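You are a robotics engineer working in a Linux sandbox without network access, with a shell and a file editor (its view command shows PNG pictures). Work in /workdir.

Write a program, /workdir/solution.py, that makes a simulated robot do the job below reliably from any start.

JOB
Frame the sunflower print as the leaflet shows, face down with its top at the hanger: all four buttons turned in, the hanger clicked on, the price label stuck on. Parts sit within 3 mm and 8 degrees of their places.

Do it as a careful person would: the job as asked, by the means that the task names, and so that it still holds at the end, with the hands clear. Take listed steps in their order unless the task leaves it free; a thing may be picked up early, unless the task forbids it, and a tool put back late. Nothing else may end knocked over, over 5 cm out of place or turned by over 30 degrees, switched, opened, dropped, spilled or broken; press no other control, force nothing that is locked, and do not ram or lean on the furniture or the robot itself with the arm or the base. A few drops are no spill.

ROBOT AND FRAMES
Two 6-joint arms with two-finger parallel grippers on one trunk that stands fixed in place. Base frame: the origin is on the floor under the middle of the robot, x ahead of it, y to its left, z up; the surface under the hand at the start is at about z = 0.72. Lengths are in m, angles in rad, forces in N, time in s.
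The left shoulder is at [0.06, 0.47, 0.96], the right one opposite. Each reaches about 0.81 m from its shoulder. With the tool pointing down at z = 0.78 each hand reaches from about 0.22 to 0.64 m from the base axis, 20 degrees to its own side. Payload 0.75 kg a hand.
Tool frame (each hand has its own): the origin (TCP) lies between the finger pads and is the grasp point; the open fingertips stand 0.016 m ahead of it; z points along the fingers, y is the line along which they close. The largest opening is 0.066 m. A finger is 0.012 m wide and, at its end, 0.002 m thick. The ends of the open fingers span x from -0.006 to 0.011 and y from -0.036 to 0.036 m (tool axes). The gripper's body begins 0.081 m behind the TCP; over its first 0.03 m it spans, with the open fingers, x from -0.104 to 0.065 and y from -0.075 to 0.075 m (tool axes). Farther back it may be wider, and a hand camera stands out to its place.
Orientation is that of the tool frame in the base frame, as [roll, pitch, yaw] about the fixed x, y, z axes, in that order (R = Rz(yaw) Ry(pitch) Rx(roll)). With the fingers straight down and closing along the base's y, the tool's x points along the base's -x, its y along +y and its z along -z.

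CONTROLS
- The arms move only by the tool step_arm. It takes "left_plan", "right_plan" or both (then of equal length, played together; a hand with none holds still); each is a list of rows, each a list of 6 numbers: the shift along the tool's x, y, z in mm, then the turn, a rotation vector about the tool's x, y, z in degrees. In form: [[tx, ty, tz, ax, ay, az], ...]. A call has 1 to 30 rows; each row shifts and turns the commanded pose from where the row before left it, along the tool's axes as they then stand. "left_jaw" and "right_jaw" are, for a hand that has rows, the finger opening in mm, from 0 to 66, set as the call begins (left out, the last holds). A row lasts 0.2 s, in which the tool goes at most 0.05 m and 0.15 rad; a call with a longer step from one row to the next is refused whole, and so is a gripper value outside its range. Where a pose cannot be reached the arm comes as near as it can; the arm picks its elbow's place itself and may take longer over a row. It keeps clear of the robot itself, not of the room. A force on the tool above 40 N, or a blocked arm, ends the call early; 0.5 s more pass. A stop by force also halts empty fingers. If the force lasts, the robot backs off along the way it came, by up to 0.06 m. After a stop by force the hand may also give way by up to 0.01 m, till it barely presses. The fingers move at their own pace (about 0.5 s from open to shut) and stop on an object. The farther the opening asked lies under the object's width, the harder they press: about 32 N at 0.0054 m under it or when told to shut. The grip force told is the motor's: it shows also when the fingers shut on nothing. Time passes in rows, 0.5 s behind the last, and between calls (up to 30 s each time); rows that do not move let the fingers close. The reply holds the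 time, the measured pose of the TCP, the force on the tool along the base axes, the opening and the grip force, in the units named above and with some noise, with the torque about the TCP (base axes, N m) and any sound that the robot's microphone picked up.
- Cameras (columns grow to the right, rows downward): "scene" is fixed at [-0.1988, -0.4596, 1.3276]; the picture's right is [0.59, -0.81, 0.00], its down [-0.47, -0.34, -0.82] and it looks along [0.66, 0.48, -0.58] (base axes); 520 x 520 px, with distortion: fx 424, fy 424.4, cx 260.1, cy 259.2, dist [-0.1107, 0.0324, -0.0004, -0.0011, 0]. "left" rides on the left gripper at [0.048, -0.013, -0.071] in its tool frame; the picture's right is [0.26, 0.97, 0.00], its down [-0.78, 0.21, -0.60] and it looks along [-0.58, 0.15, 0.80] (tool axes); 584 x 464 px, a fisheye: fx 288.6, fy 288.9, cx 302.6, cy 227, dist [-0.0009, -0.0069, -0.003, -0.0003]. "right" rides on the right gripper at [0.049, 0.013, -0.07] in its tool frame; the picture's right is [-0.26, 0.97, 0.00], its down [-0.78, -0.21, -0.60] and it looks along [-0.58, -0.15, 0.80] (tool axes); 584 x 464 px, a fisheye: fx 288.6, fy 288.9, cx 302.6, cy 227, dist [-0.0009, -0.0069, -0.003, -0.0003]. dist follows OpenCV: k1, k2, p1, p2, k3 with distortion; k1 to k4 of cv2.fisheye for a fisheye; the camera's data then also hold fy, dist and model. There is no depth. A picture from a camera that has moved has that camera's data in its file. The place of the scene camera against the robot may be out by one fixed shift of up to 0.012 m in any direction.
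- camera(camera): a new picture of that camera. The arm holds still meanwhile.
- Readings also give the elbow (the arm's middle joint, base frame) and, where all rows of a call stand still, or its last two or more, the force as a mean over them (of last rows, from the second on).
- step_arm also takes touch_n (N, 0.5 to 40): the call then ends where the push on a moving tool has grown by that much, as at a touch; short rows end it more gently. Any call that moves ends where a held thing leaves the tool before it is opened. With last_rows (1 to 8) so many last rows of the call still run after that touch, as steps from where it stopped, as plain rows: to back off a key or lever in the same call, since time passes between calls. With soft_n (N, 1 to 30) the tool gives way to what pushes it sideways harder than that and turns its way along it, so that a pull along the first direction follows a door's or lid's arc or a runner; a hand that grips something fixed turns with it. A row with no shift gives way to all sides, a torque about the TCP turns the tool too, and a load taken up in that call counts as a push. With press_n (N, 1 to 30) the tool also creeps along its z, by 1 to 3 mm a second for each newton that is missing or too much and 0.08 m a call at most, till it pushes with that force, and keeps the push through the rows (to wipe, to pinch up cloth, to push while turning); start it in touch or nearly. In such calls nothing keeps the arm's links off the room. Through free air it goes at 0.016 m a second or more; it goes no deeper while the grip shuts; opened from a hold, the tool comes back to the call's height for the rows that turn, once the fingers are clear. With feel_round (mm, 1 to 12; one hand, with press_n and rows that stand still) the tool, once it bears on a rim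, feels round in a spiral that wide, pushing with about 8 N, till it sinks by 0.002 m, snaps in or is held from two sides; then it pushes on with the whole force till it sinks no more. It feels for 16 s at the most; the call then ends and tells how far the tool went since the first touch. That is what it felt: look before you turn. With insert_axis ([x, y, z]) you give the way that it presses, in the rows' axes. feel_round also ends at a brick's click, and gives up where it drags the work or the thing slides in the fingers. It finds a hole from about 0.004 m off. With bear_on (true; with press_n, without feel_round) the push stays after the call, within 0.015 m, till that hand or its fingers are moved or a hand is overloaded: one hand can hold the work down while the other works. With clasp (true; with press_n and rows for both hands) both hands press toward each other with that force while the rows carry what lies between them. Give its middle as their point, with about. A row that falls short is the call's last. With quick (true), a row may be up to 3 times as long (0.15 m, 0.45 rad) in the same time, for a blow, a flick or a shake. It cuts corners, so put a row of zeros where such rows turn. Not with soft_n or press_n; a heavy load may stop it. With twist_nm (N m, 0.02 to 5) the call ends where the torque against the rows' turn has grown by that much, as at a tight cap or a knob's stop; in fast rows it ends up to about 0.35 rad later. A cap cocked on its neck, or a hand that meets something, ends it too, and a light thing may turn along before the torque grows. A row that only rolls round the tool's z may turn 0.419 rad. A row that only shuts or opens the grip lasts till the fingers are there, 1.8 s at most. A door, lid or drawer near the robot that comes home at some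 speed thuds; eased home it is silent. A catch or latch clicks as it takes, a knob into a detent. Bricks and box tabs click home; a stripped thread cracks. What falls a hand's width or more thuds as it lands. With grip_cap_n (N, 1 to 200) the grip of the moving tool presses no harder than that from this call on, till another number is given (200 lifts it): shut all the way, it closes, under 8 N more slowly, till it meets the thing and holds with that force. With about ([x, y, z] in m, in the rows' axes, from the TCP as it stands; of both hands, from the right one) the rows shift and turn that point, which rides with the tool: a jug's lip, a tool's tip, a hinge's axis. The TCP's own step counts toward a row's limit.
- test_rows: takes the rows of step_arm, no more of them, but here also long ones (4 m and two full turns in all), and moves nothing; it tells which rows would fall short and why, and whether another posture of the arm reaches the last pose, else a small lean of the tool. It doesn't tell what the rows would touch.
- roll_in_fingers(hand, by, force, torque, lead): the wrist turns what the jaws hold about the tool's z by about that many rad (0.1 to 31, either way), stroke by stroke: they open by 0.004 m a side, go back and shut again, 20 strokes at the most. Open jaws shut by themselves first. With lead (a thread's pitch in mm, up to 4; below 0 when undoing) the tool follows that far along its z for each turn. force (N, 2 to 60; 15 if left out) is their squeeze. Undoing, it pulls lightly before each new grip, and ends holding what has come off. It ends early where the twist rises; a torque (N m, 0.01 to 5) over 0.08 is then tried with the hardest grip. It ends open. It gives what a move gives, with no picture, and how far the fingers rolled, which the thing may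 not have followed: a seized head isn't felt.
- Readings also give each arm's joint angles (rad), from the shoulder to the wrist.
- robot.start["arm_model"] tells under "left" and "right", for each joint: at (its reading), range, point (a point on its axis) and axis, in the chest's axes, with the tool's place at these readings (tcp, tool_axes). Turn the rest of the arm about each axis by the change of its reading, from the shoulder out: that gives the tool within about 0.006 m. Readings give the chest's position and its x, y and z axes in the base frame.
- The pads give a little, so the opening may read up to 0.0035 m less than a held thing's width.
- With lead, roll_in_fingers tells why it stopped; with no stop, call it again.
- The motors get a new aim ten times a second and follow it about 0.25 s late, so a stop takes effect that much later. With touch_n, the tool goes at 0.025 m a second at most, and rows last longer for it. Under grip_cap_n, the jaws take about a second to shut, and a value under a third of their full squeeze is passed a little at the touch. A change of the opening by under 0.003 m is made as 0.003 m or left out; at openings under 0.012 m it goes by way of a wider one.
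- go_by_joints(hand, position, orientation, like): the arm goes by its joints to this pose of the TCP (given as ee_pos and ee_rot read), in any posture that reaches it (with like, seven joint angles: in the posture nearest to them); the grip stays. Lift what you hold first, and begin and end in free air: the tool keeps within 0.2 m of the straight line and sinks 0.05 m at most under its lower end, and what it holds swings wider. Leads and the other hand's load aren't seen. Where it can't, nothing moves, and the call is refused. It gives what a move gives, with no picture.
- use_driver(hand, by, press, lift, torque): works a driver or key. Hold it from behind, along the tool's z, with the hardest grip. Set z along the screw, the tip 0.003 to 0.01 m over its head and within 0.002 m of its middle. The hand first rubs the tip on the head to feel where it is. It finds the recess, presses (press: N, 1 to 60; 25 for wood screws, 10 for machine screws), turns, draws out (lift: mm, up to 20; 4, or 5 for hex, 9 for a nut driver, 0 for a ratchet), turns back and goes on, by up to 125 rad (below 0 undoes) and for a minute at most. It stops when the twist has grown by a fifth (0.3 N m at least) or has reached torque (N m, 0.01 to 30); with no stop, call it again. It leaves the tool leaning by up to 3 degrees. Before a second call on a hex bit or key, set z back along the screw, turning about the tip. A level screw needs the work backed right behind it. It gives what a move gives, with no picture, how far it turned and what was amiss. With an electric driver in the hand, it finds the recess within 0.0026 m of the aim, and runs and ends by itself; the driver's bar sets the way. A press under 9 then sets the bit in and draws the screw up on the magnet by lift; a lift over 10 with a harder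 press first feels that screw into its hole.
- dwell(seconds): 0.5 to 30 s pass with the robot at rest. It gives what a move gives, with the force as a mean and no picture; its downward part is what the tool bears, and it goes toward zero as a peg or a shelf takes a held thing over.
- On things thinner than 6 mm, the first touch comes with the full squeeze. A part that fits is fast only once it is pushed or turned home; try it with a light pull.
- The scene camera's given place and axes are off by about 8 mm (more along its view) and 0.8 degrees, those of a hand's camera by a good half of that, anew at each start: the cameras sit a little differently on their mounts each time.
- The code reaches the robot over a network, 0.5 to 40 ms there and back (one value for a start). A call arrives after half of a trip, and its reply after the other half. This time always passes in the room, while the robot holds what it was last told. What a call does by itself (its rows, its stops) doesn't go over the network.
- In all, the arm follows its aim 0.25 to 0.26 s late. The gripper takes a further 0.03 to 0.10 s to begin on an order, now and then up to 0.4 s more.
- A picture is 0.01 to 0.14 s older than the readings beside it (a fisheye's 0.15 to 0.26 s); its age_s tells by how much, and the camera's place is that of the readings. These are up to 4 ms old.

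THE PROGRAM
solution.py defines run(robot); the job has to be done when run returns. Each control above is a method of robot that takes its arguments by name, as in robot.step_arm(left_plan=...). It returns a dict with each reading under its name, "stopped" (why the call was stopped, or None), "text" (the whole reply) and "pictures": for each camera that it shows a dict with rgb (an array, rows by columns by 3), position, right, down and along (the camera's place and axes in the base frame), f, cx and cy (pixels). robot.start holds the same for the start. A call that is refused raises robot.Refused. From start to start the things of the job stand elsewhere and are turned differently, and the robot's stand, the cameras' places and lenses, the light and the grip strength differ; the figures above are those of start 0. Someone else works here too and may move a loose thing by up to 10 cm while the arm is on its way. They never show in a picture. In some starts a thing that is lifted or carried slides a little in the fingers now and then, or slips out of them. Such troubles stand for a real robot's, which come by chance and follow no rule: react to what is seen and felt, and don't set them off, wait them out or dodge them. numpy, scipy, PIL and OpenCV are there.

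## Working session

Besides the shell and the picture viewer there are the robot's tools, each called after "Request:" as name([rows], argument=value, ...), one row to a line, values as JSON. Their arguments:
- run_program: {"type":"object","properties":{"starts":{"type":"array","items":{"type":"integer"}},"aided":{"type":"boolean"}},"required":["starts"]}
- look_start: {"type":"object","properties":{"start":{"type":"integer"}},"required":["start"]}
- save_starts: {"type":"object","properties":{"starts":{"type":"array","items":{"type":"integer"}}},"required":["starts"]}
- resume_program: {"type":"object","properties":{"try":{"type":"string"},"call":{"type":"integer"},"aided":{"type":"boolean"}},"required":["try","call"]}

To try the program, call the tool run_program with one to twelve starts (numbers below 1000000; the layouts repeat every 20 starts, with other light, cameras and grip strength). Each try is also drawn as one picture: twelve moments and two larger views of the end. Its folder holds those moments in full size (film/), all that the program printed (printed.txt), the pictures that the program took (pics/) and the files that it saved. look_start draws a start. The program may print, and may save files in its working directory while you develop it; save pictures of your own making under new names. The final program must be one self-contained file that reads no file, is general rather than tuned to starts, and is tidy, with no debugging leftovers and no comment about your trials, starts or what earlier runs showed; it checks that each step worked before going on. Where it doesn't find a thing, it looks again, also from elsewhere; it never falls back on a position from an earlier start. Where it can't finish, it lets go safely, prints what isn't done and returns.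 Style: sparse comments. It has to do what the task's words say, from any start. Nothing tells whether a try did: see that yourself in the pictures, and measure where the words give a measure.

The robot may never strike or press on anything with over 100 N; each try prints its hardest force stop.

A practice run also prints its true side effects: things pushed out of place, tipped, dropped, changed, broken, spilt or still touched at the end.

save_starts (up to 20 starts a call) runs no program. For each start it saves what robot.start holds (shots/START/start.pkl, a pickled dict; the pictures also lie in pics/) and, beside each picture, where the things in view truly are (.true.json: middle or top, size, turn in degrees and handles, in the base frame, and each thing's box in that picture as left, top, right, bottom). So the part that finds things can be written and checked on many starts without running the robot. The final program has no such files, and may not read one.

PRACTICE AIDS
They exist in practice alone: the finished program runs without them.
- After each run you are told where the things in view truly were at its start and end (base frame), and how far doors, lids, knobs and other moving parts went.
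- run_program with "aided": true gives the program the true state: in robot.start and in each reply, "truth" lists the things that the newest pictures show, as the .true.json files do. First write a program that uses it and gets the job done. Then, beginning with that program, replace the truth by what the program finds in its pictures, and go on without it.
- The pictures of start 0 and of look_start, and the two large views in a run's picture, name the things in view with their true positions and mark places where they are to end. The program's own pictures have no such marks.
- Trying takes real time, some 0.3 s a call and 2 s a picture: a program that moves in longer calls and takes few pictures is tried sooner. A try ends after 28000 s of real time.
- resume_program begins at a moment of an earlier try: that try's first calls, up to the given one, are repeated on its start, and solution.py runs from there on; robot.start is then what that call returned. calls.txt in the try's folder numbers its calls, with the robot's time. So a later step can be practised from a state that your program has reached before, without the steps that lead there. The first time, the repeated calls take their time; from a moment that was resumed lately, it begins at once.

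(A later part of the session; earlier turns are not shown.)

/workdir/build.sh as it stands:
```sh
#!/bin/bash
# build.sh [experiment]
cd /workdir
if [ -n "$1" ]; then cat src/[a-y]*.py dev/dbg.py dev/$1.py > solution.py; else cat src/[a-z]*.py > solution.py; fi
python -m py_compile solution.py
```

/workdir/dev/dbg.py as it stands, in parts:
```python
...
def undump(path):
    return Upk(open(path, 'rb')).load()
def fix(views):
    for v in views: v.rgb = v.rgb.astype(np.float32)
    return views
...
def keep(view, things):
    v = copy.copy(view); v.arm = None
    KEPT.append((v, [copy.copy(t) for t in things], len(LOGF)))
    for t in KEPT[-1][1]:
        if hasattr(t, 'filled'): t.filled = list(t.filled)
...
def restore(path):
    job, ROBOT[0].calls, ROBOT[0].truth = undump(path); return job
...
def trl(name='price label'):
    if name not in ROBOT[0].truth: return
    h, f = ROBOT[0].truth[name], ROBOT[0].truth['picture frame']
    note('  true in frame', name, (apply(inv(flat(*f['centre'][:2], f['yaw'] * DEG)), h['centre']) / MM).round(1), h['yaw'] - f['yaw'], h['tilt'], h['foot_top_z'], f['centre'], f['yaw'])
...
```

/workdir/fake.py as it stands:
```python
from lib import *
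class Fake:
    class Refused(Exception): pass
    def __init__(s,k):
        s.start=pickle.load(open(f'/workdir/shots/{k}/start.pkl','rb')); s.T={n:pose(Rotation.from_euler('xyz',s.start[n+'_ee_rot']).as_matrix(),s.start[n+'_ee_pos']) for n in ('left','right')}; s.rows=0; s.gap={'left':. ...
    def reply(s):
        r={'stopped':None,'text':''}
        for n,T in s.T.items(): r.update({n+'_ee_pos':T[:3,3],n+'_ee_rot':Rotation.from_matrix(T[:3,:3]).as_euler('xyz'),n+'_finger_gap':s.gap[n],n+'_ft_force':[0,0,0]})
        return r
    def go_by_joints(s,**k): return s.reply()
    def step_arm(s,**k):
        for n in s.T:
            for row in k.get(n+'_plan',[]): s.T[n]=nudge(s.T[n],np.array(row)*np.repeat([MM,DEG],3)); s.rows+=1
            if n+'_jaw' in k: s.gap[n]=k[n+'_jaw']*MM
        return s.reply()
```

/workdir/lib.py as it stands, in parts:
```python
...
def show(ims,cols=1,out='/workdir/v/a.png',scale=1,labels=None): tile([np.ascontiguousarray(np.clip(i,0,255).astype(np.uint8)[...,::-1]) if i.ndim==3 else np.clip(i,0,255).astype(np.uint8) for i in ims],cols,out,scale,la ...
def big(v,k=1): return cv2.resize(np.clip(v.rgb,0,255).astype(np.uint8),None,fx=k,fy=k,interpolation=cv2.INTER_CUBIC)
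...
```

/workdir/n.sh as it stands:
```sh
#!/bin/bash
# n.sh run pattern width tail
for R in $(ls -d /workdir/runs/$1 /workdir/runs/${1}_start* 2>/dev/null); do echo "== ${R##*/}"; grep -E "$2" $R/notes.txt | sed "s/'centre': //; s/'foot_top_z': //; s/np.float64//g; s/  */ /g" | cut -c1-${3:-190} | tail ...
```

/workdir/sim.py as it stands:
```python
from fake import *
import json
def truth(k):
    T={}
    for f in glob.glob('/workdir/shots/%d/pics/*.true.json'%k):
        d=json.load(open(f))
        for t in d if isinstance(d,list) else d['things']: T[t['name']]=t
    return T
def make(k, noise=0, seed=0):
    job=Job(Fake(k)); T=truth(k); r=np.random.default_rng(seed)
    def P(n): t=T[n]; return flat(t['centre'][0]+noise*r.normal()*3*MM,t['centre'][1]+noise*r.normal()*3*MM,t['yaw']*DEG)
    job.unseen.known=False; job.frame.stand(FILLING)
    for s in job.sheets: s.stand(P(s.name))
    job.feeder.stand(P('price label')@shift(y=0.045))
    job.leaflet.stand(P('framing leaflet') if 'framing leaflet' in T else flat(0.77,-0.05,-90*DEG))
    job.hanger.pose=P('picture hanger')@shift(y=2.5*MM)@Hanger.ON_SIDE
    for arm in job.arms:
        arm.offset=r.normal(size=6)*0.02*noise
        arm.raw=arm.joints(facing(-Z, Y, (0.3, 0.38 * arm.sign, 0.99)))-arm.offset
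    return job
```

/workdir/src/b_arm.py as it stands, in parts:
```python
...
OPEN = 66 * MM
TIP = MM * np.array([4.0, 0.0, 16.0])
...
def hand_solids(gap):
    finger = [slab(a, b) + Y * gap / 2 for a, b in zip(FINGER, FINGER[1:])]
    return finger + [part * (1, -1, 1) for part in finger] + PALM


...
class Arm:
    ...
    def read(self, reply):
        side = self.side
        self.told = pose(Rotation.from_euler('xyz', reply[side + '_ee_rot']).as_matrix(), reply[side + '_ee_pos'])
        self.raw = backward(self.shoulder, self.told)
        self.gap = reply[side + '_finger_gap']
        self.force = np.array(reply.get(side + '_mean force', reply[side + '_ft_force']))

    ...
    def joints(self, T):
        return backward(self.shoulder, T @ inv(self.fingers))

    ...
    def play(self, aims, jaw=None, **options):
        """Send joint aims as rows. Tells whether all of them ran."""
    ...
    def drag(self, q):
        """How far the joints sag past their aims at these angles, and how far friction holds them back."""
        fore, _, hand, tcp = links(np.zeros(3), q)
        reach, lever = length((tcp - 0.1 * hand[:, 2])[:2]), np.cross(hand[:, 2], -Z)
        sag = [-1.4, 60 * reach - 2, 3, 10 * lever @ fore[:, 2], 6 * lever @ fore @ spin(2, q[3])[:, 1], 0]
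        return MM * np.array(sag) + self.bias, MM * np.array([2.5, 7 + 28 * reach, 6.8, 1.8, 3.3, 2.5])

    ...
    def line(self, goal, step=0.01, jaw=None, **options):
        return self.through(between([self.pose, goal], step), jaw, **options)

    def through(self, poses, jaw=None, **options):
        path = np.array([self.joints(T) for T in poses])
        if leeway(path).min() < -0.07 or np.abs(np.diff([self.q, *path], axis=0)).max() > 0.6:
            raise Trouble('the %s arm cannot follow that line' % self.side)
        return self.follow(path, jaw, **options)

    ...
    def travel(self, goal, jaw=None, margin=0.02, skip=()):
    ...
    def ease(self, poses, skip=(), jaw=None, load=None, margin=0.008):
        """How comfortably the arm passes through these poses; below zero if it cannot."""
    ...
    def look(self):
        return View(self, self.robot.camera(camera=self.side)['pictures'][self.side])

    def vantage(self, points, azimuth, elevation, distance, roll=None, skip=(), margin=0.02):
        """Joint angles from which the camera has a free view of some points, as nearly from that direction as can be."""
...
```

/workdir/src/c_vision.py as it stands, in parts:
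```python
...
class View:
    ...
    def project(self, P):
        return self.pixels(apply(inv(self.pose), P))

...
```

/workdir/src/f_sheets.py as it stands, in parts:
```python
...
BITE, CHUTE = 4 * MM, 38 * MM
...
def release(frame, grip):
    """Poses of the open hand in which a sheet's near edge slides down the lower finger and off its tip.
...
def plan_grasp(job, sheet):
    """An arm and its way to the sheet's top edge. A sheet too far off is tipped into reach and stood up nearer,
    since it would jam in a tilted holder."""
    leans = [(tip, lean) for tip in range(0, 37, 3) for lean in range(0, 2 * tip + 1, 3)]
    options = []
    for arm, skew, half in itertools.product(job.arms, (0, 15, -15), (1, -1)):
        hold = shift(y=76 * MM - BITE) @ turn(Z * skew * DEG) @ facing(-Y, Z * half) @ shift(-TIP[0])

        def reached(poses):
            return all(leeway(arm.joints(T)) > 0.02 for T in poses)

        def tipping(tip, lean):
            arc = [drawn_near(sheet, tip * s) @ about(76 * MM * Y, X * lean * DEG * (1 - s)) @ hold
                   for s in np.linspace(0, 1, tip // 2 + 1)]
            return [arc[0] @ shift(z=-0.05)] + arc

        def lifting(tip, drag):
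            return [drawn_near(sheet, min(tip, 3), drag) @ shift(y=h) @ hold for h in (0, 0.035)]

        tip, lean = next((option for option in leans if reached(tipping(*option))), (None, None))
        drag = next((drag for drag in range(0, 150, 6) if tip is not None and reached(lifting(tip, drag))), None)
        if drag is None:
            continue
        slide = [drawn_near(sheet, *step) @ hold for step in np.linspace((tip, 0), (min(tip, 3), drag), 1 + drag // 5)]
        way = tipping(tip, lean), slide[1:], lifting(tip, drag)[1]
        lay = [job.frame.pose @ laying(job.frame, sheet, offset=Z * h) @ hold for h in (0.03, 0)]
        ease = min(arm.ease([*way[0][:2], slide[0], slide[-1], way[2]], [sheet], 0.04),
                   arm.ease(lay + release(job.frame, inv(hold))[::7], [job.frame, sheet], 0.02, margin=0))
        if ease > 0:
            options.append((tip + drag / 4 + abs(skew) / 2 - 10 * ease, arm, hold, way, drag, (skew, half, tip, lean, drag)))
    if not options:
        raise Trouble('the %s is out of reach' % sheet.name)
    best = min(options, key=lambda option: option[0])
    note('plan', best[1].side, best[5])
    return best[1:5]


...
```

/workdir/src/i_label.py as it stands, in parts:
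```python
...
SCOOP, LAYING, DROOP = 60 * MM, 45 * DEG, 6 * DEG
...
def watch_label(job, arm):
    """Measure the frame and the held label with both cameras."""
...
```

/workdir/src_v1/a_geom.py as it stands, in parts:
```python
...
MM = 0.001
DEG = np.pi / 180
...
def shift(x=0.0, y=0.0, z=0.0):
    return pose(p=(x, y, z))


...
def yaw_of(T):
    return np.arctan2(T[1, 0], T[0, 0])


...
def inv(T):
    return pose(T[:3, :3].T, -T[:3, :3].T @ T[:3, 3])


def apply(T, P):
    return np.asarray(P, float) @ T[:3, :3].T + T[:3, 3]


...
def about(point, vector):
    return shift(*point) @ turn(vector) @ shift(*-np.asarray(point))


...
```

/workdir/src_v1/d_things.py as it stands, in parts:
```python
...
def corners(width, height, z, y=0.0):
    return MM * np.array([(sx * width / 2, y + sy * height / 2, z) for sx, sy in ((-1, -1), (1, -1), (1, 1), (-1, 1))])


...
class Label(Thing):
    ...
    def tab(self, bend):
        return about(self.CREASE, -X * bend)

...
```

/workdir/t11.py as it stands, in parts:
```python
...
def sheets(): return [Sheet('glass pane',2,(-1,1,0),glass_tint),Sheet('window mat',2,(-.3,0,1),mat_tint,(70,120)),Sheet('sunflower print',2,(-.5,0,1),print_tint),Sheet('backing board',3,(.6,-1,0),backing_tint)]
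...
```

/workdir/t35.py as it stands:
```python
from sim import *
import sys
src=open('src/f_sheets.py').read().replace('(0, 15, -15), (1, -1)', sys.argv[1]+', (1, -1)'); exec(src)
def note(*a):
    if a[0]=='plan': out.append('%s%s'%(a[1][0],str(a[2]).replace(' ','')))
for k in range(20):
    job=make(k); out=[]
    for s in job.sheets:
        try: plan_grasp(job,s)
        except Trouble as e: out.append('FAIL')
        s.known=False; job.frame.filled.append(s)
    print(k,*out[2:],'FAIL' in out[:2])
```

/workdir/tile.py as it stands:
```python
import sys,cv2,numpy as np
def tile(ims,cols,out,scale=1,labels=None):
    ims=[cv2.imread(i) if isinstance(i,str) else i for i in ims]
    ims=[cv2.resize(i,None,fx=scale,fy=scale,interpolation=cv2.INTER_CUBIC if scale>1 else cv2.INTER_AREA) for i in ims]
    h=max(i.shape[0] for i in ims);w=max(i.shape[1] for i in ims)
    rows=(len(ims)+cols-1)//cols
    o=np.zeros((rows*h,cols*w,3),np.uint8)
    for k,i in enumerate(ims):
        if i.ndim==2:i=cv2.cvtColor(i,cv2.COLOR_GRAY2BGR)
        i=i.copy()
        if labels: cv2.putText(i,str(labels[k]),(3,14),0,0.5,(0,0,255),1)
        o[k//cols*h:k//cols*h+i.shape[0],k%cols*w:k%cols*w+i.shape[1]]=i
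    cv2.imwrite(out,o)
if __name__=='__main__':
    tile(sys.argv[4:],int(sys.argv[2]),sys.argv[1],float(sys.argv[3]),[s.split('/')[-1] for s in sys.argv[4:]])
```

```bash
cd /workdir && cat > t36.py <<'E'
from lib import *
for run in ('runs/054_start107','runs/054_start109','runs/054_start104'):
    lags = undump(run + '/lags.pkl')
    job, n, truth = undump(run + '/entered3.pkl')
    arm = job.right
    i = next(i for i, l in enumerate(lags) if l[0] == arm.side and np.abs(l[1] - arm.q).max() < 2e-3 and len(l[2]) == 3 and len(lags[i+1][2]) == 16)
    grip = arm.load[1]; *way, o = release(job.frame, grip)
    print(run); print(np.array([arm.joints(T) for T in way[::3]+way[-1:]+[o]]).round(2))
    print('err', (lags[i+1][3]-arm.joints(way[-1]))/MM, lags[i+1][4])
    F=inv(job.frame.pose)
    print([apply(F@way[-1],p).reshape(-1,3)[:,2].min().round(4) for p in hand_solids(CHUTE)])
    print(np.round(apply(F@way[-1],hand_solids(CHUTE)[0]).reshape(-1,3)/MM).tolist())
    print(np.round(apply(F@way[-1],hand_solids(CHUTE)[3]).reshape(-1,3)/MM).tolist())
E
python t36.py; python t35.py '(0,15,-15)' | grep -e '-*15,-*1,'
```

```text
runs/054_start107
[[ 1.25  0.79  1.63 -1.62  0.82 -2.26]
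 [ 1.22  0.77  1.63 -1.51  0.72 -2.2 ]
 [ 1.19  0.76  1.63 -1.37  0.62 -2.17]
 [ 1.16  0.75  1.61 -1.18  0.54 -2.18]
 [ 1.12  0.76  1.59 -0.94  0.48 -2.25]
 [ 1.11  0.76  1.59 -0.85  0.46 -2.29]
 [ 1.16  0.74  1.63 -0.89  0.47 -2.2 ]]
err [  6.399   -5.863   -6.5899 -19.2342  -0.6984 -56.364 ] [2.2 6.7 2.3]
[np.float64(0.029), np.float64(0.0578), np.float64(0.0788), np.float64(0.0183), np.float64(0.0415), np.float64(0.0587), np.float64(0.071), np.float64(0.0497), np.float64(0.0884), np.float64(0.1075)]
[[21.0, -33.0, 29.0], [23.0, -31.0, 30.0], [13.0, -29.0, 34.0], [14.0, -27.0, 35.0], [46.0, -57.0, 58.0], [56.0, -43.0, 62.0], [20.0, -43.0, 74.0], [29.0, -30.0, 78.0]]
[[0.0, -63.0, 19.0], [-1.0, -64.0, 18.0], [-8.0, -58.0, 24.0], [-10.0, -60.0, 23.0], [22.0, -91.0, 46.0], [12.0, -105.0, 41.0], [-5.0, -78.0, 62.0], [-14.0, -91.0, 57.0]]
runs/054_start109
[[ 1.25  0.73  1.75 -1.77  0.78 -2.16]
 [ 1.22  0.71  1.75 -1.66  0.66 -2.09]
 [ 1.19  0.7   1.74 -1.53  0.55 -2.06]
 [ 1.15  0.7   1.72 -1.33  0.46 -2.09]
 [ 1.12  0.71  1.69 -1.05  0.39 -2.21]
 [ 1.1   0.72  1.68 -0.93  0.37 -2.28]
 [ 1.15  0.69  1.73 -1.    0.38 -2.16]]
err [  5.3659  -8.8382   1.631  -20.6997  -2.4271 -15.8865] [1.2 1.1 1. ]
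[np.float64(0.0291), np.float64(0.0575), np.float64(0.0783), np.float64(0.0181), np.float64(0.0408), np.float64(0.0577), np.float64(0.0697), np.float64(0.0482), np.float64(0.0876), np.float64(0.1063)]
[[23.0, -37.0, 29.0], [24.0, -35.0, 30.0], [14.0, -33.0, 34.0], [16.0, -31.0, 35.0], [48.0, -61.0, 58.0], [58.0, -47.0, 62.0], [21.0, -48.0, 74.0], [31.0, -34.0, 78.0]]
[[2.0, -67.0, 19.0], [1.0, -68.0, 18.0], [-7.0, -62.0, 24.0], [-8.0, -64.0, 23.0], [24.0, -95.0, 45.0], [14.0, -109.0, 41.0], [-3.0, -82.0, 62.0], [-12.0, -95.0, 57.0]]
runs/054_start104
[[ 1.29  0.79  1.6  -1.44  0.94 -2.45]
 [ 1.27  0.77  1.6  -1.31  0.86 -2.41]
 [ 1.24  0.76  1.59 -1.17  0.78 -2.41]
 [ 1.2   0.76  1.57 -0.99  0.73 -2.43]
 [ 1.17  0.76  1.54 -0.8   0.7  -2.47]
 [ 1.16  0.77  1.53 -0.73  0.69 -2.49]
 [ 1.2   0.74  1.58 -0.75  0.7  -2.42]]
err [  3.9586  -4.9602   7.9145  -7.1292  -2.7769 -11.5025] [-0.2  2.1 -0.9]
[np.float64(0.0349), np.float64(0.068), np.float64(0.0918), np.float64(0.019), np.float64(0.0436), np.float64(0.0618), np.float64(0.0726), np.float64(0.0702), np.float64(0.089), np.float64(0.1152)]
[[26.0, -38.0, 35.0], [27.0, -37.0, 36.0], [17.0, -33.0, 38.0], [18.0, -32.0, 39.0], [41.0, -65.0, 68.0], [51.0, -52.0, 75.0], [14.0, -48.0, 78.0], [23.0, -36.0, 85.0]]
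[[5.0, -66.0, 20.0], [4.0, -67.0, 19.0], [-4.0, -60.0, 23.0], [-6.0, -62.0, 22.0], [16.0, -96.0, 50.0], [7.0, -108.0, 44.0], [-12.0, -80.0, 60.0], [-21.0, -92.0, 54.0]]
7 l(0,-1,3,6,6) r(-15,-1,18,30,84) False
9 l(0,1,0,0,0) r(-15,-1,12,18,48) False
14 l(15,1,6,12,24) FAIL False
17 l(0,1,0,0,0) r(-15,-1,6,9,18) False
19 l(0,1,0,0,0) r(-15,-1,3,3,0) False
```

```bash
cd /workdir && cat > t37.py <<'E'
from sim import *
import sys
k=int(sys.argv[1]); job=make(k); T=truth(k); print({n:(t['centre'],t['yaw']) for n,t in T.items() if 'button' not in n})
src=open('src/f_sheets.py').read().replace("        if drag is None:\n", "        print(arm.side,skew,half,tip,lean,drag)\n        if drag is None:\n").replace("        if ease > 0:\n", "        print('   ',[round(float(arm.ease([T], [sheet], 0.04)),3) for T in [*way[0][:2], slide[0], slide[-1], way[2]]], ease)\n        if ease > 0:\n").replace('in itertools.product(job.arms, (0, 15, -15)','in itertools.product(job.arms[1:], (0, 15, -15,-25)'); exec(src)
for s in job.sheets[:3]: s.known=False; job.frame.filled.append(s)
plan_grasp(job,job.sheets[3])
E
python t37.py 14 2>&1 | tail -20
```

```text
right 0 1 24 39 126
    [0.549, -0.008, 0.51, 0.451, 0.366] -0.008031301975250253
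right 0 -1 21 39 120
    [0.598, -0.008, 0.389, 0.453, 0.369] -0.008031301975250253
right 15 1 33 63 None
right 15 -1 None None None
right -15 1 18 30 84
    [0.571, -0.012, 0.496, 0.409, 0.324] -0.011897438049316415
right -15 -1 15 30 84
    [0.603, -0.012, 0.242, 0.462, 0.387] -0.011897438049316415
right -25 1 15 24 66
    [0.484, -0.013, 0.391, 0.44, 0.37] -0.012636250495910516
right -25 -1 12 24 60
    [0.51, -0.013, 0.134, 0.421, 0.352] -1.0
Traceback (most recent call last):
  File "/workdir/t37.py", line 6, in <module>
    plan_grasp(job,job.sheets[3])
    ~~~~~~~~~~^^^^^^^^^^^^^^^^^^^
  File "<string>", line 92, in plan_grasp
lib.Trouble: the backing board is out of reach
```

```bash
cd /workdir && for s in 100 101 105 106 108; do n=$(grep -n "dumped label_taken" runs/054_start$s/notes.txt | cut -d: -f1); echo == $s $(grep scoop runs/054_start$s/notes.txt); tail -n +$n runs/054_start$s/notes.txt | grep -E 'watch|true in|settle|label miss' | head -13 | sed "s/np.float64//g; s/  */ /g; s/true in frame price label/T/" | cut -c1-140 | awk '/settle/{printf "s%s ", $4; next} / T /{print "      " $4,$5,$6,$7,$8,$9; next} {printf "%s", $0}'; done
```

```text
== 100 [406 827s] scoop 0.131 82.000 0.000
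[426 866s] watch [0.94 1. ] [-0.5 -1.3 0.5 34.8 -1. -4.6] centre [-3.2412 9.4017 76.4045] frame [479.8 -0.2 720.5] -86.879      [-2.6 8.1 75. ] 0.000 47
s1.726 [437 876s] watch [0.97 1. ] [ 0.1 -0.4 0.2 -1.9 -0.3 -0.9] centre [-0.6677 14.3469 55.3965] frame [479.6 -0.3 720.6] -86.770      [ 0.7 13. 54. ] 0.000
s1.223 [448 885s] watch [0.98 0.93] [ 0.1 -0.9 -0.6 -70.2 -14. -15.1] centre [ 0.4411 13.0952 50.1586] frame [479.5 0.5 720.6] -86.915      [ 0.7 13. 48. ] 0.000
s0.332 s4.200 s1.832 [477 917s] label miss 1.000 [-2.1516 -1.2768] -0.553      [-2.1 -1.9 15. ] 0.000 1
== 101 [448 851s] scoop 0.118 82.000 0.000
[466 888s] watch [0.76 0.99] [-0.5 -0.7 1.1 36. -1.3 0.4] centre [ 1.5557 19.0431 70.7036] frame [479.9 12.2 720.7] -85.153      [ 2.3 17.9 69. ] 0.000
s0.686 [473 894s] watch [0.8 1. ] [ 0.8 -3.5 0.6 -3.6 -0.4 5.3] centre [-0.4684 13.9868 54.8889] frame [478.3 10.2 723.1] -84.630      [ 1. 14. 53.] 0.000 50
s2.543 [484 903s] watch [0.87 0.91] [ -0.9 -2.3 -0.6 -96.9 -11.9 -22. ] centre [ 3.3938 13.1212 48.0897] frame [475.7 12.2 723.7] -85.014      [ 3.9 12.8 45. ] 1.000
s2.844 s3.063 s1.943 [513 935s] label miss 1.000 [2.6162 0.7419] -0.381      [ 3.1 0.7 15. ] -1.000
== 105 [403 804s] scoop 0.431 68.000 0.000
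[427 845s] watch [0.75 0.82] [ 0.8 -0.6 1. 42.9 -5. -6. ] centre [-0.8399 17.5444 74.457 ] frame [481.9 42.8 719.7] -72.998      [-0.5 19.9 70. ] 0.000 48
s0.534 [433 850s] watch [0.91 0.79] [ 0.3 -0.1 0.6 -1.7 -4.8 1.6] centre [ 0.9122 13.7234 53.8923] frame [482.3 42.9 720.3] -72.836      [ 0.6 16.5 49. ] 0.000
s0.675 [439 854s] watch [0.93 0.8 ] [-0.1 0.3 0.3 24.5 -3. 0.1] centre [ 0.1547 14.687 47.5579] frame [482.5 43.2 721.2] -72.785      [-0.1 17.7 44. ] 0.000 50
s2.526 s2.375 s2.805 [468 886s] label miss 1.000 [1.0497 4.3849] -0.205      [ 1.1 3.8 15. ] 0.000
== 106 [332 704s] scoop 0.217 82.000 0.000
[353 745s] watch [0.79 0.77] [ -2.2 -3.1 0.2 -17.4 -24. -30.3] centre [ 1.1357 15.8395 69.8286] frame [479.1 10.3 720.3] -89.070      [ 3. 16. 67.] 1.000 48
s0.584 [361 752s] watch [0.76 0.88] [ -0.5 0.1 -0.2 -7.6 -14.5 -5.9] centre [-0.2378 13.6713 53.5835] frame [479. 10.9 720.3] -89.279      [ 2. 14. 51.] 1.000 47
s2.926 [372 761s] watch [0.76 0.93] [ 1.2 1. -0.2 -4. -8.5 -2.7] centre [ 0.6445 12.3896 46.0554] frame [480.1 9.5 719.8] -89.305      [ 3. 13. 43.] 1.000 47
s1.388 s0.233 s1.253 [401 794s] label miss 0.944 [3.5099 3.6484] 0.010      [ 4. 4. 16.] 1.000 3
== 108 [437 850s] scoop 0.264 68.000 0.000
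[460 891s] watch [0.85 1. ] [ 1. 1.3 0.7 26.9 -6.2 -9.7] centre [ 5.6743 17.9281 70.5647] frame [481.1 11.7 720.6] -86.399      [ 6.5 16.5 69. ] -1.000
s0.899 [471 901s] watch [0.89 0.96] [ 0. -5. 0.1 -67.4 -10.6 -15.6] centre [-0.9743 11.7201 55.506 ] frame [479.8 10. 722.6] -86.464      [ 2.1 12.9 52. ] 0.000
s5.074 [482 910s] watch [0.89 0.84] [ 1.2 0.6 -0.4 -141.4 -17.7 -51.5] centre [ 6.9095 13.209 48.1722] frame [482.1 11.9 720.4] -86.610      [ 7.5 16.4 43. ] -1.000
s26.269 s0.455 s0.391 [505 936s] label miss 1.000 [1.639 5.1534] 0.975      [ 1.5 5.9 15. ] 1.000
```

```bash
cd /workdir && cat > t38.py <<'E'
from lib import *
import sys
run='runs/054_start'+sys.argv[1]
lags = undump(run + '/lags.pkl'); job,n,_=undump(run+'/label_taken.pkl'); arm=job.right
i = max(i for i, l in enumerate(lags) if l[0] == 'right' and np.abs(l[3] - arm.q).max() < 1e-3)
np.set_printoptions(precision=1, linewidth=200, formatter={'float':lambda x:'%5.1f'%x})
c=0
for side,q0,aims,q1,f in lags[i:]:
    if side!='right': continue
    if len(aims)==2:
        step=aims[1]-q0+arm.drag(q0)[0]
        print('step',step/MM,'pulse',(aims[0]-aims[1]+step)/MM,'got',(q1-q0)/MM); c+=1
        if c>int(sys.argv[2]): break
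    else: print('--',len(aims),'q',q1, 'fric', arm.drag(q1)[1]/MM)
E
python t38.py 108 22; python t38.py 106 12
```

```text
-- 18 q [  0.8  -0.2   2.4  -0.5   0.8  -0.2] fric [  2.5  14.0   6.8   1.8   3.3   2.5]
-- 36 q [  1.1   0.9   1.1  -0.9   0.9  -0.1] fric [  2.5  23.4   6.8   1.8   3.3   2.5]
-- 7 q [  1.1   0.9   1.1  -0.9   0.8  -0.0] fric [  2.5  23.4   6.8   1.8   3.3   2.5]
step [  4.8   4.0  -6.3   1.1   0.9   2.9] pulse [ 12.5  39.4 -16.6   1.1   0.9   2.9] got [ -0.1   0.1  -0.8  -3.1  -3.8   0.3]
step [  6.2   5.7  -7.4   1.1   7.7   2.9] pulse [ 19.2  42.8 -21.7   1.1  20.4   2.9] got [  0.7   3.7  -5.8   4.0   8.4  -5.4]
step [  5.0   2.6  -4.1   1.1   0.9   9.6] pulse [ 20.1  39.0 -14.1   1.1   0.9  22.2] got [ -2.8   3.8  -1.4  -1.4  -3.4  -1.2]
step [  7.4  -2.9   0.9   1.1   0.9  10.9] pulse [ 29.8 -44.3  11.9   1.1   0.9  26.7] got [  2.9  -2.1   2.1  -3.5  -4.1  12.9]
step [  4.3  -2.6   3.4   1.1   0.9   2.9] pulse [ 22.1 -45.6  18.3   1.1   0.9   2.9] got [  0.2  -8.3  11.8  -2.3  -6.3   2.1]
step [  4.3   8.3 -15.3   8.9  13.1  -4.1] pulse [ 22.1  44.2 -36.6  23.5  35.7 -27.8] got [  0.3   3.7 -11.4   9.9  14.6 -14.2]
step [  4.0   5.8  -6.8   1.1   0.9  10.0] pulse [ 21.5  42.8 -20.7   1.1   0.9  23.4] got [  0.5   7.2  -9.3   4.5   0.3  -2.6]
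step [  4.0  -1.2   2.8  -5.4   0.9  12.6] pulse [ 21.3 -41.5  13.1 -17.4   0.9  31.7] got [  0.6  -3.9   9.0 -11.4  -3.0  11.3]
-- 5 q [  1.1   0.9   1.2  -1.0   0.8   0.1] fric [  2.5  23.3   6.8   1.8   3.3   2.5]
step [  9.3   2.0   6.0   2.7   1.3   3.9] pulse [ 32.0   2.0  14.1   2.7   1.3   3.9] got [  2.8  -0.3   7.4  -0.3  -5.3  -0.9]
step [  6.8   2.8  -2.1   2.7   7.5   3.9] pulse [ 25.6  36.8  -9.4   2.7  19.0   3.9] got [  0.6   0.8  -1.2  -4.3   1.0   3.5]
step [  4.2  -0.9   2.1  11.4   1.3   3.9] pulse [  4.2 -40.5   5.6  27.5   1.3   3.9] got [ -2.5  -1.0   1.5  10.9  -1.4  -1.4]
step [  7.5   2.6  -4.5   2.7   7.9   3.9] pulse [ 27.5  36.5 -14.3   2.7  20.3   3.9] got [  1.3   6.5  -9.7   4.2   8.4 -11.1]
step [  6.9  -2.9   4.4  -3.7   1.3  16.4] pulse [ 26.1 -44.1  11.7 -15.6   1.3  39.5] got [  3.9  -2.1   1.3  -6.7  -0.4  15.8]
step [  2.9  -1.0   3.6   2.7   1.3   3.9] pulse [ -8.0 -43.5  13.9   2.7   1.3   3.9] got [ -6.8  -4.4   3.5   2.3   0.5  -2.1]
step [  9.5   3.5  -0.7   2.7   1.3   3.9] pulse [ 31.0  34.0  -0.7   2.7   1.3   3.9] got [  7.1   0.1   0.4  -0.7  -1.6   2.2]
step [  2.2   2.7   0.2   2.7   1.3   3.9] pulse [ -5.9  33.8   7.9   2.7   1.3   3.9] got [ -6.9   0.8   8.0  -3.5  -0.3   6.8]
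step [ 24.2  16.9  19.3 -17.3 -18.7  23.9] pulse [ 65.6  51.5  42.1 -54.4 -55.9  61.0] got [ 18.1  13.4  33.4 -21.6 -29.7  22.9]
step [ 24.2   0.5  19.3 -17.3 -12.0  23.9] pulse [ 67.9 -40.4  39.3 -54.4 -36.8  61.0] got [ 23.1  -0.2  21.4 -28.5 -21.1  30.0]
step [  1.8  -2.1  19.3 -17.3   9.1  23.9] pulse [ -2.8 -44.3  39.3 -54.4  23.5  61.0] got [ -3.3  -1.1  19.7 -27.1  11.5  26.8]
step [  4.8   0.2  19.3 -17.3   1.3  23.9] pulse [ 15.7 -42.0  39.3 -54.4   1.3  61.0] got [  1.1   0.7  14.7 -25.7   1.2  25.8]
step [  2.4  -0.9   9.8 -17.3   1.3  23.9] pulse [ -0.2 -43.3  22.9 -54.4   1.3  61.0] got [ -6.2  -0.6   3.9 -15.5  -2.0  17.4]
step [  7.3  -1.2   7.3 -17.3   1.3  23.9] pulse [ 21.2 -43.6  21.9 -54.4   1.3  61.0] got [  1.3   0.1   5.4 -28.9  -1.3  27.3]
step [  4.2  -1.8   3.3 -17.3   1.3  23.9] pulse [  4.2 -44.4  16.6 -54.4   1.3  61.0] got [ -0.6  -1.8   0.6 -18.4   1.6  18.3]
-- 18 q [  0.8  -0.2   2.3  -0.1   0.9  -0.6] fric [  2.5  14.6   6.8   1.8   3.3   2.5]
-- 37 q [  1.1   0.9   1.1  -0.9   0.9  -0.0] fric [  2.5  23.4   6.8   1.8   3.3   2.5]
-- 7 q [  1.1   0.9   1.1  -1.0   0.8   0.1] fric [  2.5  23.3   6.8   1.8   3.3   2.5]
step [  4.0  -0.2  -1.3   2.2   0.2  18.6] pulse [  7.0  -0.2   5.3   2.2   0.2  42.6] got [ -0.1   0.1  -1.1   1.9   3.1  12.3]
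step [  4.5   0.8  -3.5   2.2   0.2   5.7] pulse [ 10.4  35.1 -19.9   2.2   0.2   5.7] got [  2.0   4.1  -7.2   0.8   1.2  -3.1]
step [  2.3  -2.7   2.4   2.2   0.2   5.7] pulse [  2.3 -34.8  14.4   2.2   0.2   5.7] got [ -0.3   0.1   3.2   0.7   1.2  -2.1]
step [  3.1  -2.3  -1.9   2.2   0.2   5.7] pulse [  7.2 -35.9  -1.9   2.2   0.2   5.7] got [ -1.7  -1.3  -0.0   3.6   0.9  -5.8]
step [  5.8  -0.2  -1.9  -5.8   0.2  17.3] pulse [ 17.0  -0.2  -1.9 -20.7   0.2  38.8] got [  3.9  -0.2   1.6 -10.7  -2.5  17.0]
-- 4 q [  1.1   1.0   1.1  -1.0   0.8   0.1] fric [  2.5  23.2   6.8   1.8   3.3   2.5]
step [  4.0   0.5  -4.7   2.6  -1.3   6.3] pulse [ 12.0  33.0 -18.4   2.6  -1.3   6.3] got [  1.3  -0.9  -2.2   0.4  -1.4   0.2]
step [  2.3   0.7  -1.8   2.6  -1.3   6.3] pulse [  2.3  34.5  -1.8   2.6  -1.3   6.3] got [ -0.0   2.1  -0.7   3.4   1.6  -4.2]
step [  2.3  -0.6  -3.2   2.6  -1.3   6.3] pulse [  2.3  -0.6 -16.0   2.6  -1.3   6.3] got [  0.9   1.0  -5.4   3.0   1.8  -2.7]
step [  1.1  -0.6  -0.3   2.6  -1.3  14.5] pulse [ -0.7  -0.6  10.1   2.6  -1.3  29.8] got [ -1.5  -0.6  -0.5   3.2  -0.7   1.8]
step [  3.5  -0.6   2.6  -6.4  -1.3  12.7] pulse [ 11.2  -0.6  17.8 -23.0  -1.3  24.7] got [  0.3   0.8  -2.7  -6.5   2.7   2.7]
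step [  1.5  -4.1   9.3   2.6  -9.2   6.3] pulse [  0.3 -38.6  35.2   2.6 -23.9   6.3] got [ -0.2  -0.5  13.0   0.5  -9.6  -1.4]
step [  1.2  -4.4  -2.5   2.6  -1.3   6.3] pulse [ -0.4 -40.8 -10.7   2.6  -1.3   6.3] got [ -3.4  -4.4  -3.0   3.5  -0.1  -7.1]
step [  5.1   0.1   1.3  -3.9  -1.3  18.5] pulse [ 16.3  33.3  17.5 -15.8  -1.3  41.3] got [  3.0   2.9   4.8  -2.5  -0.5   6.4]
```

```bash
cd /workdir && grep -h "dumped label_taken" runs/054_start108/notes.txt; cat > dev/r9.py <<'E'
import traceback
@experiment
def run(robot):
    job = restore('/workdir/runs/054_start108/label_taken.pkl')
    arm, frame, label = job.right, job.frame, job.label
    arm.travel(arm.joints(frame.pose @ shift(z=frame.floor + 0.04) @ about(label.HEAD, -X * (LAYING + DROOP)) @ label.tab(-DROOP) @ inv(arm.load[1])))
    note('q', arm.q, 'bias', arm.bias / MM, 'fric', arm.drag(arm.q)[1] / MM)
    for j, top, step in ((0, 22, 2), (1, 40, 3), (2, 22, 2), (3, 12, 1.5), (4, 12, 1.5), (5, 20, 2.5)):
        for s in (1, -1):
            q0 = arm.q; rest = q0 - arm.drag(q0)[0]; out = []; oth = []
            for a in np.arange(step, top + 0.1, step):
                arm.play([rest + np.eye(6)[j] * s * a * MM])
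                out.append((arm.q - q0)[j] * s / MM)
            d = (arm.q - q0) / MM
            q1 = arm.q
            arm.play([q1 - arm.drag(q1)[0]] * 2)
            note('J', j, s, 'step', step, np.round(out, 1).tolist(), 'all', d.round(1), 'relax', ((arm.q - q1) / MM).round(1))
E
./build.sh r9
```

```text
[455 876s] dumped label_taken
```

Request:
resume_program(try="054_start108", call=455, aided=true)

```text
start 108: the program ran to its end; ended at 981 s after 132 calls; force stops 1, the hardest at 40 N; side effects: framing label is still touched; picture: runs/056_start108/film.png
truly, at the start (base frame, m): picture frame middle [0.45, 0.025, 0.728], turned -52.0 degrees; glass pane middle [0.452, 0.32, 0.802], turned -80.0 degrees; window mat middle [0.464, -0.268, 0.802], turned -90.0 degrees; sunflower print middle [0.642, 0.241, 0.802], turned -101.0 degrees; backing board middle [0.585, -0.28, 0.802], turned -87.0 degrees; price label middle [0.297, -0.316, 0.795], turned -103.0 degrees; picture hanger middle [0.432, 0.187, 0.725], turned -12.0 degrees; left turn button middle [0.414, 0.074, 0.741], turned to 0.0 degrees (shut 0.0, open 90.0); top turn button middle [0.414, -0.069, 0.741], turned to 0.0 degrees (shut 0.0, open 90.0); bottom turn button middle [0.505, 0.093, 0.741], turned to 0.0 degrees (shut 0.0, open 90.0); right turn button middle [0.485, -0.024, 0.741], turned to 0.0 degrees (shut 0.0, open 90.0); hanger block middle [0.34, 0.29, 0.729], turned -90.0 degrees; sheet holder middle [0.453, 0.32, 0.731], turned -80.0 degrees; sheet holder middle [0.644, 0.24, 0.731], turned -101.0 degrees
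truly, at the end (base frame, m): picture frame middle [0.485, 0.019, 0.728], turned -85.0 degrees; glass pane middle [0.484, 0.018, 0.726], turned -85.0 degrees; window mat middle [0.484, 0.018, 0.729], turned -85.0 degrees; sunflower print middle [0.484, 0.018, 0.731], turned -85.0 degrees; backing board middle [0.484, 0.018, 0.733], turned -85.0 degrees; price label middle [0.521, 0.008, 0.813], turned -83.0 degrees; picture hanger middle [0.395, 0.01, 0.745], turned 94.0 degrees; right turn button middle [0.477, -0.033, 0.741], turned to 90.0 degrees (shut 0.0, open 90.0); left turn button middle [0.493, 0.07, 0.741], turned to 90.0 degrees (shut 0.0, open 90.0); bottom turn button middle [0.56, 0.035, 0.741], turned to 90.0 degrees (shut 0.0, open 90.0); top turn button middle [0.413, -0.029, 0.741], turned to 90.0 degrees (shut 0.0, open 90.0); framing leaflet middle [0.757, -0.056, 0.853], turned -90.0 degrees; hanger block middle [0.34, 0.29, 0.729], turned -90.0 degrees; sheet holder middle [0.629, 0.242, 0.731], turned -97.0 degrees; sheet holder middle [0.461, -0.268, 0.731], turned -91.0 degrees; sheet holder middle [0.452, 0.321, 0.731], turned -80.0 degrees
truly, parts that move: left turn button turns from 0 (shut) to 90 (open) degrees: 0 at the start, 0 to 90 on the way, 90 at the end; top turn button turns from 0 (shut) to 90 (open) degrees: 0 at the start, 0 to 90 on the way, 90 at the end; bottom turn button turns from 0 (shut) to 90 (open) degrees: 0 at the start, 0 to 90 on the way, 90 at the end; right turn button turns from 0 (shut) to 90 (open) degrees: 0 at the start, 0 to 90 on the way, 90 at the end
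```

```bash
cd /workdir && ./n.sh 056 '\] (q|J|CRASH)' 260
```

```text
== 056_start108
[457 884s] q [ 1.0586 0.8806 1.115 -0.8778 0.8797 -0.0847] bias [ 5.7581 -1.7703 10.3225 -4.5427 3.0704 14.4201] fric [ 2.5 23.3428 6.8 1.8 3.3 2.5 ]
[469 893s] J 0 1 step 2 [-0.5, -0.2, 0.6, 1.5, 3.0, 6.0, 6.2, 8.2, 11.7, 14.0, 16.0] all [16. -1.3 0.1 -2.5 -3.6 -1.8] relax [-0.2 0. -0.4 0.3 0.1 -0.5]
[481 902s] J 0 -1 step 2 [2.7, 4.3, 8.0, 9.9, 12.3, 12.4, 15.4, 18.0, 19.2, 20.2, 23.4] all [-23.4 -0.4 -0.1 -1.3 -3.5 -6. ] relax [-1.5 -1.2 1.9 -0.4 -0.1 -1.8]
[495 913s] J 1 1 step 3 [0.5, 0.3, 0.9, 1.3, 1.2, 1.5, 0.6, 4.3, 4.7, 11.6, 14.1, 15.0, 18.2] all [-2.2 18.2 -2.3 -5.2 -3. -0.5] relax [ 0.3 -1.2 1.6 -3. -0.1 -0.3]
[509 923s] J 1 -1 step 3 [-0.2, 0.4, 0.2, 0.5, 1.1, 2.0, 1.8, 2.5, 2.9, 3.2, 9.5, 11.2, 14.4] all [ -1.7 -14.4 -0.4 -7.3 -1.8 5. ] relax [-0.4 -0.6 1.2 -4.3 -1.6 -0.5]
[521 932s] J 2 1 step 2 [-2.5, -0.5, 0.2, 7.6, 5.9, 9.3, 9.9, 10.1, 18.4, 18.0, 17.7] all [-2.5 -0. 17.7 -4.2 -3.4 1.6] relax [-2. -1.6 3.5 1.7 -1.7 -5.1]
[533 940s] J 2 -1 step 2 [0.4, 1.2, 2.1, 2.8, 1.9, 2.6, 3.4, 4.9, 9.7, 13.9, 17.8] all [ -1.8 -0.3 -17.8 1.7 -1.8 -8.1] relax [-1.3 -0.6 -1.2 3.3 -0.4 -6.3]
[542 947s] J 3 1 step 1.500 [0.2, 0.1, 0.8, 1.0, 1.6, 1.5, 5.5, 4.7] all [-1.4 0.7 -2.2 4.7 -4.1 -0.8] relax [-0.6 0.6 -2.3 4.1 2.2 -5.7]
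[551 954s] J 3 -1 step 1.500 [3.4, 2.9, 6.0, 12.2, 11.2, 10.7, 10.8, 10.6] all [ -1.2 -2.8 3.3 -10.6 -4.6 -0. ] relax [-0.5 -0.4 0.5 0. -0.4 -0.3]
[560 960s] J 4 1 step 1.500 [0.1, 1.8, 0.5, 1.9, 1.9, 1.7, 4.3, 4.0] all [-2.1 -0.3 -0.5 1.8 4. -8.2] relax [-0.3 -0.6 -4.1 3.1 6.9 -9.3]
[569 967s] J 4 -1 step 1.500 [-0.7, 1.7, 5.9, 5.3, 5.4, 5.1, 4.6, 19.3] all [ -2. -0.3 0.5 1.3 -19.3 -7. ] relax [-0.8 0.4 -2.4 1.3 3.5 -5.4]
[578 974s] J 5 1 step 2.500 [4.6, 4.0, 4.0, 3.5, 2.9, 18.5, 18.5, 18.2] all [-0.5 -1.3 2.4 -7.3 -1.4 18.2] relax [-0.5 0.7 -1.8 0.6 1.8 0.1]
[587 981s] J 5 -1 step 2.500 [-0.3, 0.9, 13.1, 13.6, 13.7, 13.9, 15.7, 30.3] all [ -1.7 -1.3 0.5 2.5 -1. -30.3] relax [-0.2 0.7 -1. 0.1 1.5 -1.8]
```

```bash
cd /workdir && cat > dev/r10.py <<'E'
import traceback
@experiment
def run(robot):
    job = restore('/workdir/runs/054_start108/label_taken.pkl')
    arm, frame, label, other = job.right, job.frame, job.label, job.left
    def hand(height, raised=LAYING + DROOP, x=0, y=0):
        return (frame.pose @ shift(x * MM, y * MM, frame.floor + height * MM) @ about(label.HEAD, -X * raised)
                @ label.tab(LAYING - raised) @ inv(arm.load[1]))
    arm.travel(arm.joints(hand(25)))
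    other.travel(other.vantage(apply(frame.pose, corners(60, 80, 30, 0)), yaw_of(frame.pose) + 180 * DEG, 25 * DEG, 0.14), OPEN)
    watch_label(job, arm)
    def see(what):
        note(what, 'F', arm.force, 'tip', (apply(inv(frame.pose) @ arm.pose, TIP) / MM).round(1)); keep(other.look(), [frame]); trl()
    note(robot.truth['price label'])
    arm.line(hand(10), 0.004); see('10')
    keep(arm.look(), [frame])
    arm.line(hand(0), 0.002); see('0')
    ways = [hand(*step) for step in np.linspace((-2, LAYING + DROOP), (2, 0), 13)]
    for k in (1, 5, 9):
        arm.through(ways[k:k + 4], free=False); see('roll%d' % k)
    for k in (8, 4, 0):
        arm.through(ways[k:k + 4][::-1], free=False); see('back%d' % k)
    arm.line(hand(20), 0.002, free=False); see('20')
    arm.line(hand(35), 0.002, free=False); see('35')
E
./build.sh r10
```

```text
(no output)
```

Request:
resume_program(try="054_start108", call=455, aided=true)

```text
start 108: the program ran to its end; ended at 914 s after 27 calls; force stops 0; side effects: framing label is still touched; picture: runs/057_start108/film.png
truly, at the start (base frame, m): picture frame middle [0.45, 0.025, 0.728], turned -52.0 degrees; glass pane middle [0.452, 0.32, 0.802], turned -80.0 degrees; window mat middle [0.464, -0.268, 0.802], turned -90.0 degrees; sunflower print middle [0.642, 0.241, 0.802], turned -101.0 degrees; backing board middle [0.585, -0.28, 0.802], turned -87.0 degrees; price label middle [0.297, -0.316, 0.795], turned -103.0 degrees; picture hanger middle [0.432, 0.187, 0.725], turned -12.0 degrees; left turn button middle [0.414, 0.074, 0.741], turned to 0.0 degrees (shut 0.0, open 90.0); top turn button middle [0.414, -0.069, 0.741], turned to 0.0 degrees (shut 0.0, open 90.0); bottom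 turn button middle [0.505, 0.093, 0.741], turned to 0.0 degrees (shut 0.0, open 90.0); right turn button middle [0.485, -0.024, 0.741], turned to 0.0 degrees (shut 0.0, open 90.0); hanger block middle [0.34, 0.29, 0.729], turned -90.0 degrees; sheet holder middle [0.453, 0.32, 0.731], turned -80.0 degrees; sheet holder middle [0.644, 0.24, 0.731], turned -101.0 degrees
truly, at the end (base frame, m): picture frame middle [0.484, 0.018, 0.728], turned -85.0 degrees; backing board middle [0.483, 0.017, 0.733], turned -85.0 degrees; price label middle [0.499, 0.017, 0.793], turned -86.0 degrees; picture hanger middle [0.394, 0.009, 0.745], turned 94.0 degrees; left turn button middle [0.492, 0.07, 0.741], turned to 90.0 degrees (shut 0.0, open 90.0); bottom turn button middle [0.559, 0.034, 0.741], turned to 90.0 degrees (shut 0.0, open 90.0); right turn button middle [0.476, -0.034, 0.741], turned to 90.0 degrees (shut 0.0, open 90.0); top turn button middle [0.412, -0.03, 0.741], turned to 90.0 degrees (shut 0.0, open 90.0); sheet holder middle [0.629, 0.242, 0.731], turned -97.0 degrees; sheet holder middle [0.452, 0.321, 0.731], turned -80.0 degrees; framing leaflet middle [0.757, -0.056, 0.853], turned -90.0 degrees; hanger block middle [0.34, 0.29, 0.729], turned -90.0 degrees; sheet holder middle [0.461, -0.268, 0.731], turned -91.0 degrees; sheet holder middle [0.586, -0.28, 0.731], turned -86.0 degrees; label feeder middle [0.341, -0.326, 0.757], turned -103.0 degrees
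truly, parts that move: left turn button turns from 0 (shut) to 90 (open) degrees: 0 at the start, 0 to 90 on the way, 90 at the end; top turn button turns from 0 (shut) to 90 (open) degrees: 0 at the start, 0 to 90 on the way, 90 at the end; bottom turn button turns from 0 (shut) to 90 (open) degrees: 0 at the start, 0 to 90 on the way, 90 at the end; right turn button turns from 0 (shut) to 90 (open) degrees: 0 at the start, 0 to 90 on the way, 90 at the end
```

```bash
cd /workdir && ./n.sh 057 '\] (\{|[0-9]|roll|back|CRASH|  true|watch|STOP|SOUND)' 260;  rm -f v/a.png; python - <<'E'
from lib import *
K = undump('runs/057_start108/kept.pkl')
ims=[]
for i,(v,th,n) in enumerate(K[1:]):
    fix([v]); c=v.project(th[0].centre+Z*0.035).astype(int); im=big(v,1.3)[int(max(c[1]-130,0)*1.3):int((c[1]+130)*1.3), int(max(c[0]-150,0)*1.3):int((c[0]+150)*1.3)]; ims.append(im)
show(ims,4)
E
```

```text
== 057_start108
[461 893s] watch [0.94 0. ] [-0. -0. -0. -0. 0. -0.] centre [ 4.296 16.4847 71.6868] frame [481.2 11.2 720.7] -86.271
[461 893s] true in frame price label [ 6.5 16.5 69. ] -1.000 49 [0.761, 0.818] [0.485, 0.019, 0.728] -85.000
[461 893s] {'name': 'price label', [0.502, 0.014, 0.789], 'size': [0.05, 0.075, 0.0], 'yaw': -86.0, 'tilt': 49, [0.761, 0.818]}
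[462 895s] 10 F [ 4.9 9.4 -2.2] tip [ 1.3 -2.2 73.8]
[463 895s] true in frame price label [ 4.5 16.7 51. ] -1.000 49 [0.743, 0.799] [0.485, 0.019, 0.728] -85.000
[465 897s] 0 F [ 0. 2.3 -1.3] tip [ 1.3 -3.7 63.2]
[466 897s] true in frame price label [ 4.4 15.7 42. ] 0.000 46 [0.735, 0.789] [0.485, 0.019, 0.728] -85.000
[467 899s] roll1 F [ 0.8 4. -0.1] tip [ -0.6 -12.5 55. ]
[468 899s] true in frame price label [ 2. 10.9 38. ] 0.000 36 [0.735, 0.781] [0.485, 0.019, 0.728] -85.000
[469 901s] roll5 F [-3.6 -8.8 0.1] tip [ 1.6 -19.9 40.6]
[470 901s] true in frame price label [ 4.6 6.6 31. ] -1.000 22 [0.735, 0.766] [0.485, 0.019, 0.728] -85.000
[471 902s] roll9 F [-1.5 -1.1 -0.3] tip [ 1.3 -21.4 28.1]
[472 902s] true in frame price label [ 3.5 5.7 24. ] -1.000 1 [0.735, 0.754] [0.485, 0.018, 0.728] -85.000
[473 904s] back8 F [-2.5 -6.7 -2. ] tip [ 1.7 -20.4 38.9]
[474 904s] true in frame price label [ 3.6 6.7 30. ] 0.000 23 [0.735, 0.764] [0.484, 0.018, 0.728] -85.000
[475 906s] back4 F [-0.1 -2.8 -2.3] tip [ 2.6 -13.9 48.8]
[476 906s] true in frame price label [ 4.1 12.7 35. ] 0.000 29 [0.735, 0.774] [0.484, 0.018, 0.728] -85.000
[477 908s] back0 F [-5.5 -8.8 -0.6] tip [ 1.2 -4.3 62. ]
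[478 908s] true in frame price label [ 3.5 16.8 41. ] 0.000 44 [0.735, 0.788] [0.484, 0.018, 0.728] -85.000
[479 911s] 20 F [-4.5 -9. -0.6] tip [-0.8 -4.1 83.9]
[480 911s] true in frame price label [ 0.4 16. 61. ] 0.000 49 [0.753, 0.809] [0.484, 0.018, 0.728] -85.000
[481 914s] 35 F [ 0.2 -1. -1.4] tip [ 1.1 -4.3 96.3]
[482 914s] true in frame price label [ 2.3 14.9 73. ] -1.000 49 [0.765, 0.822] [0.484, 0.018, 0.728] -85.000
```

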